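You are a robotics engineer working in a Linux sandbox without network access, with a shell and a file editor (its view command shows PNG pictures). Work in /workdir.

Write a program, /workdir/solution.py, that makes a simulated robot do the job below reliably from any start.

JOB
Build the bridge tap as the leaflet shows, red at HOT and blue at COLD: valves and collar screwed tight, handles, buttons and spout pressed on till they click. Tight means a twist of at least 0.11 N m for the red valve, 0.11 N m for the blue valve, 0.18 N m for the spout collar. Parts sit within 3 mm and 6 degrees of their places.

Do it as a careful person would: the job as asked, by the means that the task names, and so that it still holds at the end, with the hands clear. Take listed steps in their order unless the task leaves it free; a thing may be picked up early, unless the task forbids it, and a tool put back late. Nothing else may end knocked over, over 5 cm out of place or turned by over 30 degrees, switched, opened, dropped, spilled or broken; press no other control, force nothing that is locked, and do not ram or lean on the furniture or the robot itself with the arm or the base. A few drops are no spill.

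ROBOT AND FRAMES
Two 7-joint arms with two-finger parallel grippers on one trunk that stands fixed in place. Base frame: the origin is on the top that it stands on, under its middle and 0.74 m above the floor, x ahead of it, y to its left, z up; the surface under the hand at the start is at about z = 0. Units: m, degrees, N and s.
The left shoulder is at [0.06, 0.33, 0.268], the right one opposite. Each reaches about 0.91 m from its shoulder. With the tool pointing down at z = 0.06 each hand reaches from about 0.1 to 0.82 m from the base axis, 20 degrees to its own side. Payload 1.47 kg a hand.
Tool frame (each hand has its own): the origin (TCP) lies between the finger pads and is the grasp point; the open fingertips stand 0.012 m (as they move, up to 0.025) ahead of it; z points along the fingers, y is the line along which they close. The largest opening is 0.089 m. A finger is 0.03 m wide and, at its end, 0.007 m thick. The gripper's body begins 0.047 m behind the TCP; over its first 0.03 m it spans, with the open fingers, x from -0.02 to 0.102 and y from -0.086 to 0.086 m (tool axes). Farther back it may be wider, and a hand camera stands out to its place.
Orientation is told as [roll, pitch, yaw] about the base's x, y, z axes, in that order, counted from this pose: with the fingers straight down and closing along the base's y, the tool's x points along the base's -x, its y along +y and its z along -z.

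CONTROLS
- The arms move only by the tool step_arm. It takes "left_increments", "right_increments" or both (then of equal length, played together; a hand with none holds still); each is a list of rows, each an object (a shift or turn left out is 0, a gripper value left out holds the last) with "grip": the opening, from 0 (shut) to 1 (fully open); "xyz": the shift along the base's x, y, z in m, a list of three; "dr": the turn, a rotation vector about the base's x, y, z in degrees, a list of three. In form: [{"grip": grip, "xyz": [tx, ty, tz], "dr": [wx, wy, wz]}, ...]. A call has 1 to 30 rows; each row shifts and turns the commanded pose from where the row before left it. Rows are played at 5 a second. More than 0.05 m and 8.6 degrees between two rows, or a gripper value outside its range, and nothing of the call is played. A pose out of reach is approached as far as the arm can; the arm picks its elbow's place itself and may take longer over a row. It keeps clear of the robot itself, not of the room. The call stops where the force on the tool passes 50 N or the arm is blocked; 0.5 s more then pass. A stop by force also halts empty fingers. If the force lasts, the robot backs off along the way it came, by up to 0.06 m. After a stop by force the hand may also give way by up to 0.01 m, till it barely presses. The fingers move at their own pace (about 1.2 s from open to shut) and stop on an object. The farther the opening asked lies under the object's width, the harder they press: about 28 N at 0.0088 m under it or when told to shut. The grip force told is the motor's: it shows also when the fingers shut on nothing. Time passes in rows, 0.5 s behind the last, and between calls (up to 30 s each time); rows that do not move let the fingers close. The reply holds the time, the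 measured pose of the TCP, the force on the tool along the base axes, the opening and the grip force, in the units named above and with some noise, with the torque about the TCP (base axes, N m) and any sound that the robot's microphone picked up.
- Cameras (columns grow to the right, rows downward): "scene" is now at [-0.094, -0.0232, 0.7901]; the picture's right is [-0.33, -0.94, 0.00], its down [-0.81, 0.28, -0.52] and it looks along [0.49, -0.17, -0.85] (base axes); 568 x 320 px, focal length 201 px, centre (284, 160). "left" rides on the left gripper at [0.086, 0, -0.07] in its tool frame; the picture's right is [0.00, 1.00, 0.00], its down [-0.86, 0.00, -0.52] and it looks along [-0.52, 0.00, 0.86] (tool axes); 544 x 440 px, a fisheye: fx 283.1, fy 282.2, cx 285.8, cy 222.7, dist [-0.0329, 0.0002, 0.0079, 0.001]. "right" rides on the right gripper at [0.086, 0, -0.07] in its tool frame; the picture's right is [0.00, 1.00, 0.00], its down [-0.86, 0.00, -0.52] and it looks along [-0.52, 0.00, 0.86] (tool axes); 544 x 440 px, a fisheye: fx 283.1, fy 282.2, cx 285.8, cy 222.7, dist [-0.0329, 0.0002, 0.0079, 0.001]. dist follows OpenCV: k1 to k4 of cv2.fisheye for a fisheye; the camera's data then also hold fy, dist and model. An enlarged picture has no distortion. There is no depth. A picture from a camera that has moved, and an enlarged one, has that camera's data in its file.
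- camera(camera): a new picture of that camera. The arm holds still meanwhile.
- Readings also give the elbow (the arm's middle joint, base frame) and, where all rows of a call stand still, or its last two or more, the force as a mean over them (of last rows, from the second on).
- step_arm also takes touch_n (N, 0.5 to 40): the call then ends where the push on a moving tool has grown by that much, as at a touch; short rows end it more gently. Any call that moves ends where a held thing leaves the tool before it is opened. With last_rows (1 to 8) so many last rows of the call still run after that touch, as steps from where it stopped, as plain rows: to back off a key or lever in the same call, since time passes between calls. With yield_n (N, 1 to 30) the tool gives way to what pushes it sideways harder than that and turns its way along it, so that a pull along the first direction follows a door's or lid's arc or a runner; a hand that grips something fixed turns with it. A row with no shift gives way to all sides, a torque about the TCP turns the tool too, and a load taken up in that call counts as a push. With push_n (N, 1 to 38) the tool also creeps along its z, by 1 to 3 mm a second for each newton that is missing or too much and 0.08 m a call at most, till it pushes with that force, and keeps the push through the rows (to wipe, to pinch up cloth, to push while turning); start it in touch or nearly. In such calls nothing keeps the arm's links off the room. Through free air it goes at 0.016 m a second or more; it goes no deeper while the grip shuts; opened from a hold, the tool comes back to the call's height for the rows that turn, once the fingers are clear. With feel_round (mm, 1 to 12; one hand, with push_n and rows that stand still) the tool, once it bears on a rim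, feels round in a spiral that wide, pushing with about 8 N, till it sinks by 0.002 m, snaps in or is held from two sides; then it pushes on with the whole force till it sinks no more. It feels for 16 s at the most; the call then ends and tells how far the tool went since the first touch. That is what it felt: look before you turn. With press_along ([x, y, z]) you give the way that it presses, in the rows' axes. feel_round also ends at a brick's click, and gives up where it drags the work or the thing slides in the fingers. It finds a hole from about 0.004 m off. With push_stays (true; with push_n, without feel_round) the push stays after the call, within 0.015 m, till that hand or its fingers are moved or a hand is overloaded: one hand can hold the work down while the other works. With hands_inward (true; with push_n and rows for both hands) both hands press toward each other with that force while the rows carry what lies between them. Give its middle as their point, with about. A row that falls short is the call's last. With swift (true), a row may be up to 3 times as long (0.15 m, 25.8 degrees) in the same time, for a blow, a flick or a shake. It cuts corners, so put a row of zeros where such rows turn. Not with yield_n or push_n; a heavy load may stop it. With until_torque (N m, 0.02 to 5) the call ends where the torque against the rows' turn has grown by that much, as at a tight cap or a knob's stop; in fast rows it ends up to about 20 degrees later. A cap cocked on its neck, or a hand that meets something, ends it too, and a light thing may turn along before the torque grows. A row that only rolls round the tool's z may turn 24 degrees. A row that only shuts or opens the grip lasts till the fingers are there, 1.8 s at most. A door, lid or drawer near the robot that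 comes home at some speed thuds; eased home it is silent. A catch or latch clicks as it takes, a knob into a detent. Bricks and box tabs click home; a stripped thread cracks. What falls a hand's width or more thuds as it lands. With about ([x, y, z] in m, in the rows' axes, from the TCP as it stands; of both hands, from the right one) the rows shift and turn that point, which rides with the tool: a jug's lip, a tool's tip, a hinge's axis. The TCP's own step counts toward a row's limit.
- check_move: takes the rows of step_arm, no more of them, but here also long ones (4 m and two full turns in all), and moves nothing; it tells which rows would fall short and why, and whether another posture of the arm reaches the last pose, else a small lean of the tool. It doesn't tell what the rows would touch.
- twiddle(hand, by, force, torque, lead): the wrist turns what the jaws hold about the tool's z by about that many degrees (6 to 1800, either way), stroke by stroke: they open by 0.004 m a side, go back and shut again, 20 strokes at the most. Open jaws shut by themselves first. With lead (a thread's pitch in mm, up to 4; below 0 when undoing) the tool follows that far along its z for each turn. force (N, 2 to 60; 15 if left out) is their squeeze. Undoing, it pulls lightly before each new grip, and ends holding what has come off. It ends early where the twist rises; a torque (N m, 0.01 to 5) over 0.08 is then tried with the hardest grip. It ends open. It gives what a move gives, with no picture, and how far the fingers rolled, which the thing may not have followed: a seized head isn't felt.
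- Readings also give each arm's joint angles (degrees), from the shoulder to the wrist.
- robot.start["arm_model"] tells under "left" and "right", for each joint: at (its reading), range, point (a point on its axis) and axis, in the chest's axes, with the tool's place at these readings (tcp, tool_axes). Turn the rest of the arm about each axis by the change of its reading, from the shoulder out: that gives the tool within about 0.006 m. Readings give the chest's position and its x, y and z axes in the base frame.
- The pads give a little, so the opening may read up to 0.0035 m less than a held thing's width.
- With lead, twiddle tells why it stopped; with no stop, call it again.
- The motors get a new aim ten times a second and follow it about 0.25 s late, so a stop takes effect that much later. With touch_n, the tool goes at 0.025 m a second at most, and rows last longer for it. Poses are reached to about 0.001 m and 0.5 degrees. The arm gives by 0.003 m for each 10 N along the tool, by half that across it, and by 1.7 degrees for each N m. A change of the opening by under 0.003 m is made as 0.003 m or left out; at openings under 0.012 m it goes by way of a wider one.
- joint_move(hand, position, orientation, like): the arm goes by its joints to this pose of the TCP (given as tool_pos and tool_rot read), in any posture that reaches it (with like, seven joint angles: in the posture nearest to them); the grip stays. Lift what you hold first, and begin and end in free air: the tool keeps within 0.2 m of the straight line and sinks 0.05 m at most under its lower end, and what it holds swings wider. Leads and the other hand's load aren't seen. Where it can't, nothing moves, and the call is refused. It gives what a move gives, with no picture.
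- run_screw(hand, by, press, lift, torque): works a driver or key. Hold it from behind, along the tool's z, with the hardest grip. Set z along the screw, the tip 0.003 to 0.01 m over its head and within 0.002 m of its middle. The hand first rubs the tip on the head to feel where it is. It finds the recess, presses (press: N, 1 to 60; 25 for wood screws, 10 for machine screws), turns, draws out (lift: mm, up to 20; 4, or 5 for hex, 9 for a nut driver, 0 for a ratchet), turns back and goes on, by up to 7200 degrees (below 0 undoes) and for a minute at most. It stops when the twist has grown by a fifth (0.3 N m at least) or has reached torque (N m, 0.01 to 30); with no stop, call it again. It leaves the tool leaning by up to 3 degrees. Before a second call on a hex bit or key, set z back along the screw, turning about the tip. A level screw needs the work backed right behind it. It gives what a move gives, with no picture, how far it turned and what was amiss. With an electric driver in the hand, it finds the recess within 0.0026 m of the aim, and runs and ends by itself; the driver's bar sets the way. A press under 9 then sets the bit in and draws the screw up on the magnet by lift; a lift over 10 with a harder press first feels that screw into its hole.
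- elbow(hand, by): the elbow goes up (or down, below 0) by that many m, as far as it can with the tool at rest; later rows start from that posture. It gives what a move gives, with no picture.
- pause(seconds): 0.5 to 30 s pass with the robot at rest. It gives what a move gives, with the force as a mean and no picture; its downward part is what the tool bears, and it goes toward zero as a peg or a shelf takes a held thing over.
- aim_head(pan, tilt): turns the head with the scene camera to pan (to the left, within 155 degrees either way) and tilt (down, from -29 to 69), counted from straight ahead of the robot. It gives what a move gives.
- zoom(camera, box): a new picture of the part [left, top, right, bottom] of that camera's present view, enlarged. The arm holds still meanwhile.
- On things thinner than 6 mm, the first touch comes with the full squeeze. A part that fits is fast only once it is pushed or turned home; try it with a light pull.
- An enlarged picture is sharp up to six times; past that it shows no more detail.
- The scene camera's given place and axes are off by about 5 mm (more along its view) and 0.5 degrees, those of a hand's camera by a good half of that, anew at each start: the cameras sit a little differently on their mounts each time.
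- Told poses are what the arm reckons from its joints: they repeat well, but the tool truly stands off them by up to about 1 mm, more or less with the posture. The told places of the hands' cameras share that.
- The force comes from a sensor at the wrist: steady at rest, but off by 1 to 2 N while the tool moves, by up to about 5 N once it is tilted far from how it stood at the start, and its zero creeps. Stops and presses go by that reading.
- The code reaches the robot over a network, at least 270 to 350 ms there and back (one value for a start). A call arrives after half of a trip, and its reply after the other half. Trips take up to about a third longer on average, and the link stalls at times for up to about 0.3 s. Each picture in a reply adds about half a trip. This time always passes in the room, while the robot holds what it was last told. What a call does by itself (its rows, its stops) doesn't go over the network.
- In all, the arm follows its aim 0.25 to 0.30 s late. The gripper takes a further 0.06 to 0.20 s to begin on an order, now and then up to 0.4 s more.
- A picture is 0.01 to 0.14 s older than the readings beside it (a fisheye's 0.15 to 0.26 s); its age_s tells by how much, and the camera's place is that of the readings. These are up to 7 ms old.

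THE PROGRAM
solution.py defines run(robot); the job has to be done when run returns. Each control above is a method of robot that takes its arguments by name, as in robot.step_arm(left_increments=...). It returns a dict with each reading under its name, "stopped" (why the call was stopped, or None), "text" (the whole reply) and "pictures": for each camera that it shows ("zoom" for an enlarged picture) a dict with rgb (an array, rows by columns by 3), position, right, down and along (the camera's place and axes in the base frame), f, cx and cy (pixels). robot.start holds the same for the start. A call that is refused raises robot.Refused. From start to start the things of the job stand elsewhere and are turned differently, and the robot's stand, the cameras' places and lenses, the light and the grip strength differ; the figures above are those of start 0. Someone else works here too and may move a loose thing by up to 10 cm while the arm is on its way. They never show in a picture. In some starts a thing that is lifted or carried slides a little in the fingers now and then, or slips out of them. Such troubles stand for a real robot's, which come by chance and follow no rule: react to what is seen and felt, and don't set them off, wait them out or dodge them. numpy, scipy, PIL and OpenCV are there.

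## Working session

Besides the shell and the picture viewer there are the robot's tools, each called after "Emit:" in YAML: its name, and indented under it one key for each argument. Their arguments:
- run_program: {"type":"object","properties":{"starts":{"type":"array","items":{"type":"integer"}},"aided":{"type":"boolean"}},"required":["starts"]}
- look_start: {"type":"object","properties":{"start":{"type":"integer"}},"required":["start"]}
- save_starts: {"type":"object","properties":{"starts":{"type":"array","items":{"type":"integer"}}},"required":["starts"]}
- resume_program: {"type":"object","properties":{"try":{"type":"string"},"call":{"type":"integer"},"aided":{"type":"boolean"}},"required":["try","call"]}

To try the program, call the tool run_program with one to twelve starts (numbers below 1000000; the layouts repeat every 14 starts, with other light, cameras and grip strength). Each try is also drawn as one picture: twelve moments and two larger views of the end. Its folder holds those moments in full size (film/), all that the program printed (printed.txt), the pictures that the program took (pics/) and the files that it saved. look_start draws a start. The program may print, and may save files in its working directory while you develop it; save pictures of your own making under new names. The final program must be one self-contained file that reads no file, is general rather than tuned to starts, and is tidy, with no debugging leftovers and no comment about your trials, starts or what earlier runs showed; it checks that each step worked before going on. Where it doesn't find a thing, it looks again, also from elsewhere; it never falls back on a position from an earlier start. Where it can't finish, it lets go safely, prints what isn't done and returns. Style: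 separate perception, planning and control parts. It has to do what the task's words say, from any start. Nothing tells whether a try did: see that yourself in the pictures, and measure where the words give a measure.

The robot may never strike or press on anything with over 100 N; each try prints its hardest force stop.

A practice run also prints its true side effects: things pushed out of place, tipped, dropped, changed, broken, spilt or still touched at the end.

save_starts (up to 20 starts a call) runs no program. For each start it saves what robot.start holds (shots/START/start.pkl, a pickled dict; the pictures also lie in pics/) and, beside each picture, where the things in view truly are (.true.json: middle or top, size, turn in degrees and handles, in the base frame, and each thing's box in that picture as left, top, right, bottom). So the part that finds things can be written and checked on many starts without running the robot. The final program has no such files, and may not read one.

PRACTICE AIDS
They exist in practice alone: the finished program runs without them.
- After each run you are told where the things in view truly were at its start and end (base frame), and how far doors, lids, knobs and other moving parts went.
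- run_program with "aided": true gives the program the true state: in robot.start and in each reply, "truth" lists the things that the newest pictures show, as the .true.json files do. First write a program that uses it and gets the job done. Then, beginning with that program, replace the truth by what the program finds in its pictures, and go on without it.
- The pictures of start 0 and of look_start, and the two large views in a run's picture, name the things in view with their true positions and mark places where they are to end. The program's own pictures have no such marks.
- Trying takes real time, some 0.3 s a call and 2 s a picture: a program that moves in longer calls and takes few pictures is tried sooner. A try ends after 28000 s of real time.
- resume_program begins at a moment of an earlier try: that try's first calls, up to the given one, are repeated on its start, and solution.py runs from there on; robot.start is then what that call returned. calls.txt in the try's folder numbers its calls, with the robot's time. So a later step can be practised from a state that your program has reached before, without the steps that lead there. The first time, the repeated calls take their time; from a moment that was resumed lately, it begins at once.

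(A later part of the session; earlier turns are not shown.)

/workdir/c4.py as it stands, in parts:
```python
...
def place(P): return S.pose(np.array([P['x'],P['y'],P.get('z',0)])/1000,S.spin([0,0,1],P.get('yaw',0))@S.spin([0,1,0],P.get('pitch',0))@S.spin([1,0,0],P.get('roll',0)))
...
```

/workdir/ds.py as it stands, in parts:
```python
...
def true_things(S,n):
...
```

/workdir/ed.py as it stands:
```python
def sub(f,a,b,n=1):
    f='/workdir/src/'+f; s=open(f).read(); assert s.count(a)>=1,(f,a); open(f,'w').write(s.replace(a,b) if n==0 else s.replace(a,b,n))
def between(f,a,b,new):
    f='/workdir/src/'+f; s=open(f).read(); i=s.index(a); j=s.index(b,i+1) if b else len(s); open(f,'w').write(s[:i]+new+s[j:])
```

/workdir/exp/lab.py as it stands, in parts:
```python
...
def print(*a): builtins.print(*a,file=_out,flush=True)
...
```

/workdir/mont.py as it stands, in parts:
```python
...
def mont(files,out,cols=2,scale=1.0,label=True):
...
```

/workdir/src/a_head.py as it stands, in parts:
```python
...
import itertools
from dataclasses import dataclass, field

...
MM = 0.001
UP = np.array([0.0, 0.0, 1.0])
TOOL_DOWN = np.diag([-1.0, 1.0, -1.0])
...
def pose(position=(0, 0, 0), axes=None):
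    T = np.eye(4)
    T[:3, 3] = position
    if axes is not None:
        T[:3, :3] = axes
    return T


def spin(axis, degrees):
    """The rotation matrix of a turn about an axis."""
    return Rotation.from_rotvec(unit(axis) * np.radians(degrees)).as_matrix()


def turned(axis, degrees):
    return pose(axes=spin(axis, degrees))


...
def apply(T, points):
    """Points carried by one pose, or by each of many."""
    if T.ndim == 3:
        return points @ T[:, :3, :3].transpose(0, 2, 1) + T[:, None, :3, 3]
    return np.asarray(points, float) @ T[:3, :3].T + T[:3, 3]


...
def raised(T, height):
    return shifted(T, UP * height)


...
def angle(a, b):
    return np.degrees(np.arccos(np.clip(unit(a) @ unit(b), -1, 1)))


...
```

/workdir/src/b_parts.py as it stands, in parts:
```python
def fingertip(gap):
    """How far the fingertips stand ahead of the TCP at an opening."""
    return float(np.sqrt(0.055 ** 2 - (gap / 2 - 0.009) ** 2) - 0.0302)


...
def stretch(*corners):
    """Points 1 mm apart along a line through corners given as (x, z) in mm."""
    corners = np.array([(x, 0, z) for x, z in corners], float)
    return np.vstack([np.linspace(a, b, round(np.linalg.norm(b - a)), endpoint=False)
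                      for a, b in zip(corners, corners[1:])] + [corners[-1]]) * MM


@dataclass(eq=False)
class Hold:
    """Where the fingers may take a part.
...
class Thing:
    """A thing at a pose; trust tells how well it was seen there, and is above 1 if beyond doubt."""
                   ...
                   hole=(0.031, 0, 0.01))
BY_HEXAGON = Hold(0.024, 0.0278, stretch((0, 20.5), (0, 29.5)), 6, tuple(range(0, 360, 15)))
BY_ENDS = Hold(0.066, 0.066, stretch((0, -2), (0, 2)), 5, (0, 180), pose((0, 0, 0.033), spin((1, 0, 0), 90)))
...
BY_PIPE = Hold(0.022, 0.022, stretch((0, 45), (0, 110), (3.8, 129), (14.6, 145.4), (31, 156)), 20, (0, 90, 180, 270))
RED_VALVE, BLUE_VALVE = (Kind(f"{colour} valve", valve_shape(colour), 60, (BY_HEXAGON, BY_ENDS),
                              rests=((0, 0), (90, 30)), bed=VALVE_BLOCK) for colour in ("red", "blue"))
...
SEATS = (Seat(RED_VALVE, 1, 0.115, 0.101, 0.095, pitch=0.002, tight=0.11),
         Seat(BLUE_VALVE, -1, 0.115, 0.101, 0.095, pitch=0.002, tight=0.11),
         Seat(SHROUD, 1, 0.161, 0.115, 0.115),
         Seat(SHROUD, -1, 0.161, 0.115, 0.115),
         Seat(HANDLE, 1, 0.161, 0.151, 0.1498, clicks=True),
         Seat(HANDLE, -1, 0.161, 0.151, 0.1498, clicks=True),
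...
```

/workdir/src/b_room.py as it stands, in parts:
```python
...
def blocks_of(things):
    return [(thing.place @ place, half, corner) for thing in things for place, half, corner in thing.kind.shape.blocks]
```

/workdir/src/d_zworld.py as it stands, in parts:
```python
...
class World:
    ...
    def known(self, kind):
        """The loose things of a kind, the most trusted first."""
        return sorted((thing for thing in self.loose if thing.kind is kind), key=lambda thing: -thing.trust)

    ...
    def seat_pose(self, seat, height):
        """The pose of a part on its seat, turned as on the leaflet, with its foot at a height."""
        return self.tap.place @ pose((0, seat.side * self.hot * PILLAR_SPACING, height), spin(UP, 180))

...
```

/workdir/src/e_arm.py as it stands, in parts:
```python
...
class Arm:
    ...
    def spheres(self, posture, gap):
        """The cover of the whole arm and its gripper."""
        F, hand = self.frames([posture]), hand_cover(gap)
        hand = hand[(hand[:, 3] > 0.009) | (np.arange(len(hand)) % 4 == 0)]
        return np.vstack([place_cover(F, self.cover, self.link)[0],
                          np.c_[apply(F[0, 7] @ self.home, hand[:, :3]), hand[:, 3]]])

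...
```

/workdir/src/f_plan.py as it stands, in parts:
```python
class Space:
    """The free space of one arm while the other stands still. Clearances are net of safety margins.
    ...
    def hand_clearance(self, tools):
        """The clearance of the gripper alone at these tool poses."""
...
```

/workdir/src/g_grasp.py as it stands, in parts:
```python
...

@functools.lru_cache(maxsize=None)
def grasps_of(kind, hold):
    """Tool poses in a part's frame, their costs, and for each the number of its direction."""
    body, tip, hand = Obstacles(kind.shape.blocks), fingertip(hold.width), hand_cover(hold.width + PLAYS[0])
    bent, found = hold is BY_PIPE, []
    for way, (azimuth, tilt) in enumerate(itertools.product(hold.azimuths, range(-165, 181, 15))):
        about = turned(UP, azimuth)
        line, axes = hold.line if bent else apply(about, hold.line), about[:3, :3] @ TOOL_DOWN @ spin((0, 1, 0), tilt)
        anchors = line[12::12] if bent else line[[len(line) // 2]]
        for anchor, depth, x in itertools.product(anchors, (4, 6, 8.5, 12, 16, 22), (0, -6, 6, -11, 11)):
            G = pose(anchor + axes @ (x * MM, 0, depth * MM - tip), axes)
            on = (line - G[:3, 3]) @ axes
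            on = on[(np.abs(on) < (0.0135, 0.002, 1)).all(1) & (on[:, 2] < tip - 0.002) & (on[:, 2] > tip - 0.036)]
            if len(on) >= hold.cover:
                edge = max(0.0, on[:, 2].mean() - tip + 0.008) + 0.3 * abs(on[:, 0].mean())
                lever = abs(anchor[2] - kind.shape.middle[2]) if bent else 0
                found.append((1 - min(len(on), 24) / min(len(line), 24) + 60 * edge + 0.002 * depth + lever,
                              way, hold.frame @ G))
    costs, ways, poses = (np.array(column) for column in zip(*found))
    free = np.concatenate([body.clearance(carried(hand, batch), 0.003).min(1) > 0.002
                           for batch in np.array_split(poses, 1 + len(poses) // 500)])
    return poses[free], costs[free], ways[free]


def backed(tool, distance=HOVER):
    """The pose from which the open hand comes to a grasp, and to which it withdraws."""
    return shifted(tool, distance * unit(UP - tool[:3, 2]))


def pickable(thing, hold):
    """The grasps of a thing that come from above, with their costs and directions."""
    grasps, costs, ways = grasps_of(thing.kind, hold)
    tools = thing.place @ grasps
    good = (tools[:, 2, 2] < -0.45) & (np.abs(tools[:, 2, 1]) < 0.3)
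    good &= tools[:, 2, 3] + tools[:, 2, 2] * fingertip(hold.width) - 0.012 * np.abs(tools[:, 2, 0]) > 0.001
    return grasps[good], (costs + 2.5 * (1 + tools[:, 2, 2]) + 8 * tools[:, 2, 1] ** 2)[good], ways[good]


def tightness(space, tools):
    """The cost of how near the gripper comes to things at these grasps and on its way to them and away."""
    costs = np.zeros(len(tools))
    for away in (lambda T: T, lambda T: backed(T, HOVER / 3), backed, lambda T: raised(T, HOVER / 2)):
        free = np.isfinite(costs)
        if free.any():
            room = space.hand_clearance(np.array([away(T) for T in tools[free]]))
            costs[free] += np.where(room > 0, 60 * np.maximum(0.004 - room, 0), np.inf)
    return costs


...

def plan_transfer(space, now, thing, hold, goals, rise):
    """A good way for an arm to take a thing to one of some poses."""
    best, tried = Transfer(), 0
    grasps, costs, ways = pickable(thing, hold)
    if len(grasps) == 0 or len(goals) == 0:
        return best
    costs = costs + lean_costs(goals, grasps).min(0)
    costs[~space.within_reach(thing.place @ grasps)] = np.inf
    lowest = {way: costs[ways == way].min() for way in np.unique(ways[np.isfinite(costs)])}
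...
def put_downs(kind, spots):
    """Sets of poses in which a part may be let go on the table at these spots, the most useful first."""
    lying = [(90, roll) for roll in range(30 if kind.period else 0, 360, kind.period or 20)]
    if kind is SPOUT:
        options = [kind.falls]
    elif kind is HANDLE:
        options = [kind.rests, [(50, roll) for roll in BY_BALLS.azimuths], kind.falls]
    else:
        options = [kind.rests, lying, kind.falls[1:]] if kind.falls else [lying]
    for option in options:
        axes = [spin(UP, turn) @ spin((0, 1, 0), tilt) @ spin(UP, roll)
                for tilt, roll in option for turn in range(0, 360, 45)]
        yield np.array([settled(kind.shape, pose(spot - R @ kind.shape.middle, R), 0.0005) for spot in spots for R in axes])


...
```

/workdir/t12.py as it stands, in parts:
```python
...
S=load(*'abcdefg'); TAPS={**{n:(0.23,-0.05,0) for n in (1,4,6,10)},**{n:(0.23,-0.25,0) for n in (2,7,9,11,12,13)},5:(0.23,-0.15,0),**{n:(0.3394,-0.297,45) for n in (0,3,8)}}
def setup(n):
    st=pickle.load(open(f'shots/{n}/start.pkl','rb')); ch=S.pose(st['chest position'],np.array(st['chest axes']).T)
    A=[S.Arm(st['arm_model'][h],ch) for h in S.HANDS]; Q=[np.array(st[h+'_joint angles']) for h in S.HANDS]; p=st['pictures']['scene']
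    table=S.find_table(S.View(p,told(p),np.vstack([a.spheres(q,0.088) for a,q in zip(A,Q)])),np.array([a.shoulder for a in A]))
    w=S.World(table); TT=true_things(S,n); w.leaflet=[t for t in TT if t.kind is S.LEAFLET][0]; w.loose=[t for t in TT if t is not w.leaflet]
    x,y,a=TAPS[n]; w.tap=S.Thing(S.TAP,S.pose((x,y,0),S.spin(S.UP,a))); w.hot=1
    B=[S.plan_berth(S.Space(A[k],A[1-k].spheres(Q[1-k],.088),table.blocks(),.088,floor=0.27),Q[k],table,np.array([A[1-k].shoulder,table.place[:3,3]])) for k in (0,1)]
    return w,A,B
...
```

```bash
cd /workdir && export OMP_NUM_THREADS=1 OPENBLAS_NUM_THREADS=1; (timeout 500 python3 t12.py 2 4 6 8 10 12 > o1.txt 2>&1 & timeout 500 python3 t12.py 1 3 5 7 9 11 13 > o2.txt 2>&1; wait); cat o1.txt o2.txt | sed -e 's/ [0-4]s//g; s/@0,0//g; s/ str \[240, 240\]//g; s/shroud/sh/g; s/handle/ha/g; s/button/bu/g'
```

```text
2 berths [[0.22, 0.49], [0.14, -0.62]]
   valve 3.3/3.5@15,90 | valve 2.5/2.5@30,60 str [None, 240] | sh inf/1.9 | sh 2.8/2.0 | ha 1.8/1.2 | ha 1.5/1.6@15,15 | bu 0.9/1.1 | bu inf/1.6 | bush inf/3.2 5s | collar 2.7/3.2@15,15 str [None, 240] | spout inf/0.9@2,0
4 berths [[0.21, 0.59], [0.21, -0.59]]
   valve 4.5/3.7@0,90 | valve 2.6/2.0@15,75 | sh inf/3.8@15,15 | sh 1.9/3.3@15,15 | ha 2.4/1.6@15,15 | ha 1.5/1.3 | bu 1.2/1.2 | bu 1.2/1.1 | bush 0.9/1.8 | collar 1.2/1.4 | spout 2.5/0.9@2,0
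6 berths [[0.12, 0.54], [0.21, -0.59]]
   valve 2.6/2.3@15,75 | valve 3.8/4.0@60,30 | sh 1.4/2.0 | sh 1.1/1.3 | ha 2.6/1.5@15,15 | ha 1.1/2.7@15,15 | bu 1.3/1.1 | bu 1.3/1.4 | bush 2.2/1.3@15,15 | collar 1.2/1.5 | spout 1.6/0.9@2,0 5s
8 berths [[-0.23, 0.25], [0.14, -0.62]]
   valve inf/inf inf/inf RELAY 1.6 3.2 1.4 2.6 | valve 2.8/1.6@30,30 str [None, 240] 10s | sh 1.4/1.4 | sh 1.9/1.0 | ha 1.5/2.7@15,15 | ha inf/1.0 | bu 1.1/1.2 | bu inf/1.6@15,15 | bush inf/0.8 | collar inf/1.0 | spout inf/1.0@13,15
10 berths [[0.27, 0.54], [0.21, -0.59]]
   valve 2.9/2.4@15,75 | valve inf/inf inf/inf RELAY 3.0 1.8 1.9 1.3 | sh 1.3/2.1@15,15 | sh 1.1/1.4 | ha 1.5/1.8@15,15 | ha 1.1/2.6 | bu 1.1/1.1 | bu 1.4/1.4 | bush 0.9/2.7 | collar 1.4/2.2 | spout 2.1/0.9@2,0
12 berths [[0.22, 0.49], [0.06, -0.63]]
   valve inf/inf inf/inf RELAY inf inf inf inf | valve 3.4/3.1@0,90 | sh 1.3/3.7@15,15 | sh inf/2.1@15,15 | ha 2.5/1.3 | ha 3.5/1.7 | bu 1.1/1.4 | bu inf/1.6 | bush inf/2.2 | collar 3.2/1.8 str [120, 240] | spout inf/0.9@13,15
1 berths [[0.27, 0.54], [0.21, -0.59]]
   valve 3.9/3.7@0,90 | valve 4.9/2.8@0,90 | sh 1.2/2.7 | sh 1.0/1.3 | ha 2.3/1.4@15,15 | ha 0.8/1.0 | bu 1.8/1.9@15,15 | bu 1.5/1.6 | bush 1.8/1.0 | collar 1.1/1.6 | spout 2.4/1.1@13,15 7s
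3 berths [[-0.23, 0.25], [0.14, -0.62]]
   valve inf/inf inf/inf RELAY inf inf inf inf | valve inf/inf 4.3/4.0@47,45 str [None, 240] | sh 1.1/1.5 | sh 3.0/1.1 | ha 1.3/3.0@15,15 | ha inf/1.0 | bu 1.0/1.1 | bu inf/1.4 | bush inf/0.9 | collar inf/1.1 | spout inf/1.0@2,0
5 berths [[0.17, 0.52], [-0.13, -0.22]]
   valve 0.8/0.7 | valve 2.9/2.0@15,75 | sh inf/3.3 | sh 1.2/3.7 | ha 2.9/1.1@15,15 | ha 0.9/1.6 | bu 1.0/0.9 | bu 1.0/1.5 | bush 1.7/1.3 | collar 1.6/1.7@15,15 | spout inf/1.2@2,0
7 berths [[0.32, 0.48], [0.14, -0.62]]
   valve 2.3/2.6@0,90 | valve inf/inf inf/3.7@0,90 str [None, 240] | sh inf/1.7 | sh inf/3.7 | ha 1.6/1.2 | ha 1.6/1.7@15,15 | bu 0.9/1.2 | bu inf/1.6 | bush 2.2/1.6 | collar 3.2/2.5 str [None, 240] | spout inf/0.9@2,0
9 berths [[0.22, 0.49], [0.06, -0.63]]
   valve inf/inf inf/inf RELAY inf inf inf inf | valve inf/inf inf/inf RELAY inf inf 1.3 1.4 | sh inf/1.5 | sh inf/2.1 | ha 1.3/1.2 | ha 3.4/1.7 | bu 1.1/1.3 | bu inf/1.6 | bush inf/1.9 | collar inf/2.1@15,15 str [120, 240] | spout inf/0.9@2,0
11 berths [[0.22, 0.49], [0.21, -0.59]]
   valve 2.6/5.0@30,60 | valve inf/3.6@15,90 str [None, 240] | sh 1.4/2.1 | sh inf/2.0 | ha 1.9/1.2 | ha 1.5/1.6@15,15 | bu 0.9/1.2 | bu inf/inf inf/inf RELAY inf inf | bush inf/1.5@15,15 | collar inf/2.6 str [None, 240] | spout inf/0.8@2,0
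13 berths [[0.17, 0.52], [0.21, -0.59]]
   valve 2.4/2.8@30,60 | valve 3.6/3.7@45,45 | sh 1.5/1.2@15,15 | sh 1.8/2.1@15,15 | ha 1.3/1.2 | ha 3.6/1.5 | bu 1.0/1.1 | bu inf/1.5 | bush inf/1.3@30,30 | collar 3.1/2.3 str [None, 240] | spout inf/0.8@2,0
```

```bash
cd /workdir && cat > t13.py <<'EOF'
from t12 import *; from mont import mont
ims=[]
for n,kind in ((12,S.RED_VALVE),(3,S.RED_VALVE),(9,S.RED_VALVE),(11,S.BLUE_BUTTON),(8,S.RED_VALVE),(10,S.BLUE_VALVE)):
    TT=true_things(S,n); x,y,a=TAPS[n]; TT.append(S.Thing(S.TAP,S.pose((x,y,0),S.spin(S.UP,a)))); c=[t for t in TT if t.kind is kind][0].middle
    im=np.full((400,400,3),255,np.uint8)
    for t in TT:
        for lump,col in t.kind.shape.lumps:
            p=S.apply(t.place,lump)-c; cv2.polylines(im,[cv2.convexHull((np.c_[200-p[:,1]*2000,200-p[:,0]*2000]).astype(np.int32))],True,{'red':(0,0,255),'blue':(255,0,0),'wood':(0,120,160)}.get(col,(60,60,60)))
    cv2.putText(im,str(n),(5,20),0,0.7,(0,0,0)); ims.append(im)
mont(ims,'m.png',3)
EOF
python3 t13.py
```

```text
(no output)
```

View /workdir/m.png

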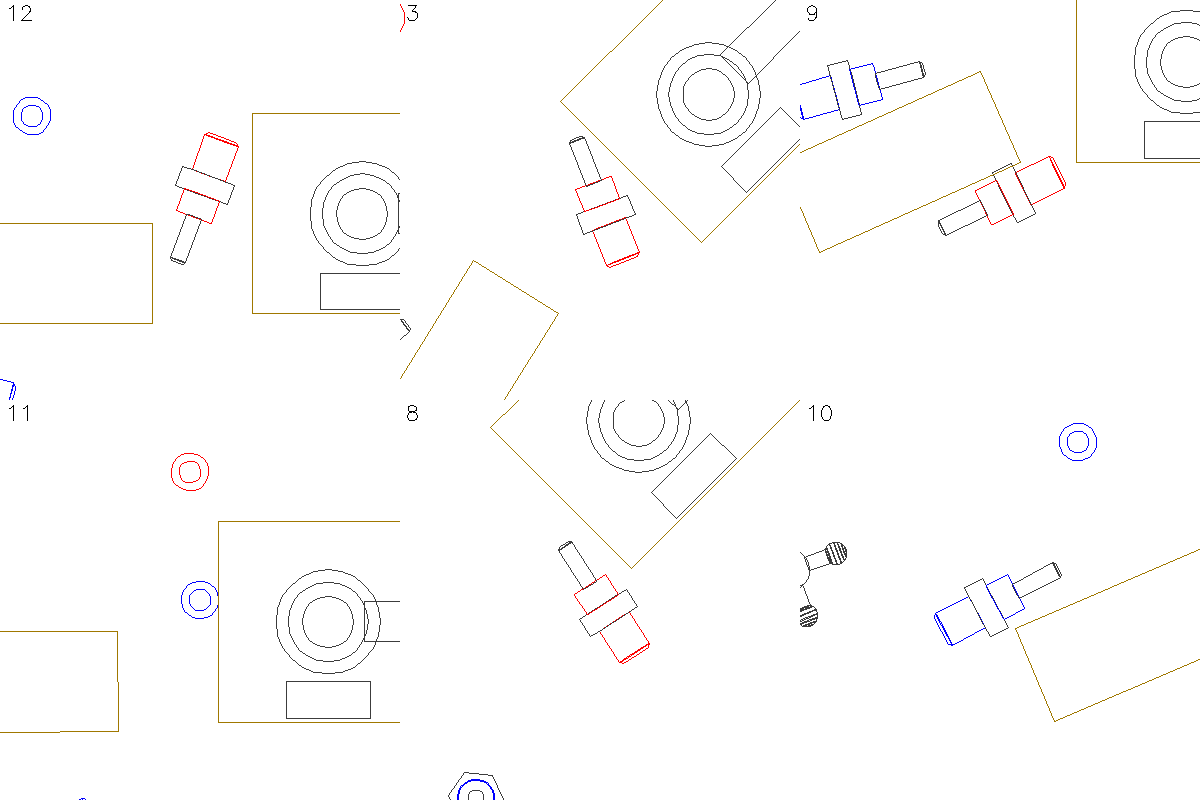

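```bash
cd /workdir && python3 - <<'EOF'
from ed import *
f='b_parts.py'
between(f,'@dataclass(eq=False)\nclass Hold','@dataclass(eq=False)\nclass Kind','''@dataclass(frozen=True, eq=False)
class Hold:
    """Where the fingers may take a part.

    The pads close on a line and must cover so many of its points; their opening is then between
    least and width. They close along the y of one of the frames, or square to the part's axis if there are none.
    """
    least: float
    width: float
    line: np.ndarray
    cover: int
    frames: tuple = ()


def about_axis(*turns):
    return tuple(spin(UP, turn) for turn in turns)


''')
between(f,'BY_HEXAGON =','RED_VALVE, BLUE_VALVE = (','''BY_HEXAGON = Hold(0.024, 0.0278, stretch((0, 20.5), (0, 29.5)), 6, about_axis(*range(0, 360, 15)))
BY_THREAD = Hold(0.0178, 0.0178, stretch((0, 2), (0, 19)), 6)
BY_SPINDLE = Hold(0.008, 0.008, stretch((0, 43), (0, 65)), 8)
BY_ENDS = Hold(0.064, 0.067, stretch((0, 33), (0, 34)), 2,
               tuple(spin(UP, 30 + turn) @ spin((1, 0, 0), 90 + skew + flip)
                     for turn in (0, 60, 120) for skew in (0, -7, 7, -14, 14, -21, 21) for flip in (0, 180)))
BY_HEAD = Hold(0.019, 0.019, stretch((0, 6.5), (0, 13.5)), 4)
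BY_BALLS = Hold(0.044, 0.0455, stretch((0, 11), (0, 13)), 3, about_axis(45, 135, 225, 315))
BY_PIPE = Hold(0.022, 0.022, stretch((0, 45), (0, 110), (3.8, 129), (14.6, 145.4), (31, 156)), 20,
               about_axis(0, 90, 180, 270))
''')
sub(f,'(BY_HEXAGON, BY_ENDS)','(BY_HEXAGON, BY_ENDS, BY_THREAD, BY_SPINDLE)')
sub('a_head.py','import dataclass, field','import dataclass')
f='g_grasp.py'
between(f,'@functools.lru_cache(maxsize=None)\ndef grasps_of','def backed','''@functools.lru_cache(maxsize=None)
def grasps_of(kind, hold, fine):
    """Tool poses in a part's frame, their costs, and for each the number of its direction."""
    tip, line, found = fingertip(hold.width), hold.line, []
    anchors = line[12::12] if hold is BY_PIPE else line[[len(line) // 2]]
    depths = (2.5, 4, 6, 8.5, 12, 16) if fine else (4, 6, 8.5, 12, 16, 22)
    across = (0,) if hold is BY_BALLS else range(-15, 16, 3) if fine else (0, -6, 6, -11, 11)
    offsets = np.array([(x * MM, 0, depth * MM - tip) for depth in depths for x in across])
    frames = hold.frames or about_axis(*range(0, 360, 6 if fine else 20))
    for way, (frame, tilt) in enumerate(itertools.product(frames, range(-165, 181, 15))):
        axes = frame @ TOOL_DOWN @ spin((0, 1, 0), tilt)
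        places = (anchors[:, None] + offsets @ axes.T).reshape(-1, 3)
        x, y, z = np.moveaxis((line - places[:, None]) @ axes, 2, 0)
        on = (np.abs(x) < 0.0135) & (np.abs(y) < 0.002) & (z < tip - 0.002) & (z > tip - 0.036)
        count = np.maximum(on.sum(1), 1)
        edge = np.maximum((z * on).sum(1) / count - tip + 0.008, 0) + 0.3 * np.abs((x * on).sum(1)) / count
        costs = 1 - np.minimum(count, 24) / min(len(line), 24) + 60 * edge + 2 * np.tile(offsets[:, 2] + tip, len(anchors))
        poses = np.tile(pose(axes=axes), (len(places), 1, 1))
        poses[:, :3, 3] = places
        good = on.sum(1) >= hold.cover
        found.append((poses[good], costs[good], np.full(good.sum(), way)))
    return [np.concatenate(column) for column in zip(*found)]


''')
between(f,'def pickable','def tightness','''def pickable(thing, hold, fine):
    """The grasps of a thing that come from above, with their costs and directions."""
    grasps, costs, ways = grasps_of(thing.kind, hold, fine)
    tools = thing.place @ grasps
    slopes = np.abs(tools[:, 2, :3])
    lowest = tools[:, 2, 3] - slopes @ (0.012, hold.width / 2 + 0.008, fingertip(hold.width))
    good = (tools[:, 2, 2] < -0.45) & (slopes[:, 1] < (0.75 if fine and thing.place[2, 2] < 0.7 else 0.3)) & (lowest > 0)
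    return grasps[good], (costs + 2.5 * (1 + tools[:, 2, 2]) + 4 * slopes[:, 1])[good], ways[good]


''')
sub(f,"def plan_transfer(space, now, thing, hold, goals, rise):","def plan_transfer(space, now, thing, hold, goals, rise, fine=False):")
sub(f,"pickable(thing, hold)\n","pickable(thing, hold, fine)\n")
sub(f,"for roll in BY_BALLS.azimuths]","for roll in range(45, 360, 90)]")
EOF
cat > t14.py <<'EOF'
from t12 import *
for n,kind in ((12,S.RED_VALVE),(3,S.RED_VALVE),(9,S.RED_VALVE),(9,S.BLUE_VALVE),(11,S.BLUE_BUTTON),(0,S.BLUE_VALVE)):
    w,A,B=setup(n); th=w.known(kind)[0]
    if (n,kind)==(9,S.RED_VALVE): th.place=S.raised(th.place@S.turned(S.UP,30),0)
    elif kind.period: th.place=th.place@S.turned(S.UP,0)
    if kind is S.BLUE_BUTTON:
        for s in S.SEATS[:7]: w.mounted[s]=S.Thing(s.kind,w.seat_pose(s,s.home))
    print(n,kind.name,th.place[:3,0].round(2))
    for H in kind.holds:
        t0=time.time(); G,c,ways=S.pickable(th,H,True); T=th.place@G
        blocks=[b for b in w.table.blocks()[1:]+S.blocks_of([t for t in w.things if t is not th])]
        sp=S.Space(A[1],A[0].spheres(B[0],0),w.blocks,H.width+0.006); so=S.Space(A[1],A[0].spheres(B[0],0),blocks,H.width+0.006)
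        ok=sp.hand_clearance(T)>0 if len(T) else []; T=T[ok]; c=c[ok]
        if len(T)==0: print('    %.0f none of %d'%(H.width*1e3,len(ok))); continue
        r=np.min([so.hand_clearance(np.array([f(t) for t in T])) for f in (lambda t:t,lambda t:S.backed(t,0.008),lambda t:S.backed(t,0.02),S.backed)],0); i=r.argmax()
        print('    %.0f: %d of %d free; best room %.1f mm cost %.1f lean %.0f roll %.0f  %.1fs'%(H.width*1e3,(r>0).sum(),len(ok),r[i]*1e3,c[i],S.angle(T[i,:3,2],-S.UP),np.degrees(np.arcsin(T[i,2,1])),time.time()-t0))
EOF
export OMP_NUM_THREADS=1 OPENBLAS_NUM_THREADS=1; timeout 550 python3 t14.py
```

```text
12 red valve [-0.34 -0.94  0.  ]
    28 none of 712
    67: 69 of 5276 free; best room 6.4 mm cost 0.5 lean 15 roll -0  1.8s
    18 none of 2965
    8: 0 of 4011 free; best room -2.3 mm cost 3.0 lean 48 roll -18  1.6s
3 red valve [-0.36  0.93  0.  ]
    28: 6 of 712 free; best room 1.0 mm cost 1.9 lean 15 roll 15  0.3s
    67: 54 of 5276 free; best room 13.5 mm cost 0.6 lean 15 roll 0  1.8s
    18: 219 of 2965 free; best room 11.6 mm cost 3.3 lean 38 roll -24  1.2s
    8 none of 4011
9 red valve [-0.78 -0.38  0.5 ]
    28: 7 of 1107 free; best room 0.6 mm cost 2.7 lean 30 roll -30  0.4s
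    67: 88 of 6470 free; best room 3.1 mm cost 2.1 lean 48 roll -10  2.3s
    18 none of 4453
    8: 1 of 6115 free; best room 0.4 mm cost 4.7 lean 50 roll -48  2.1s
9 blue valve [0.97 0.26 0.  ]
    28 none of 712
    67: 644 of 5276 free; best room 11.6 mm cost 0.6 lean 15 roll -0  2.2s
    18: 131 of 2965 free; best room 4.2 mm cost 3.4 lean 30 roll 30  1.3s
    8: 6 of 4011 free; best room 0.9 mm cost 4.0 lean 39 roll -36  1.6s
11 blue index button [-0.99  0.16  0.  ]
    19: 6 of 11760 free; best room 3.0 mm cost 1.1 lean 15 roll 0  4.5s
0 blue valve [-0.78 -0.63  0.  ]
    28 none of 712
    67: 997 of 5276 free; best room 20.0 mm cost 1.1 lean 45 roll 0  1.8s
    18 none of 2965
    8: 256 of 4011 free; best room 19.9 mm cost 3.9 lean 36 roll 36  1.4s
```

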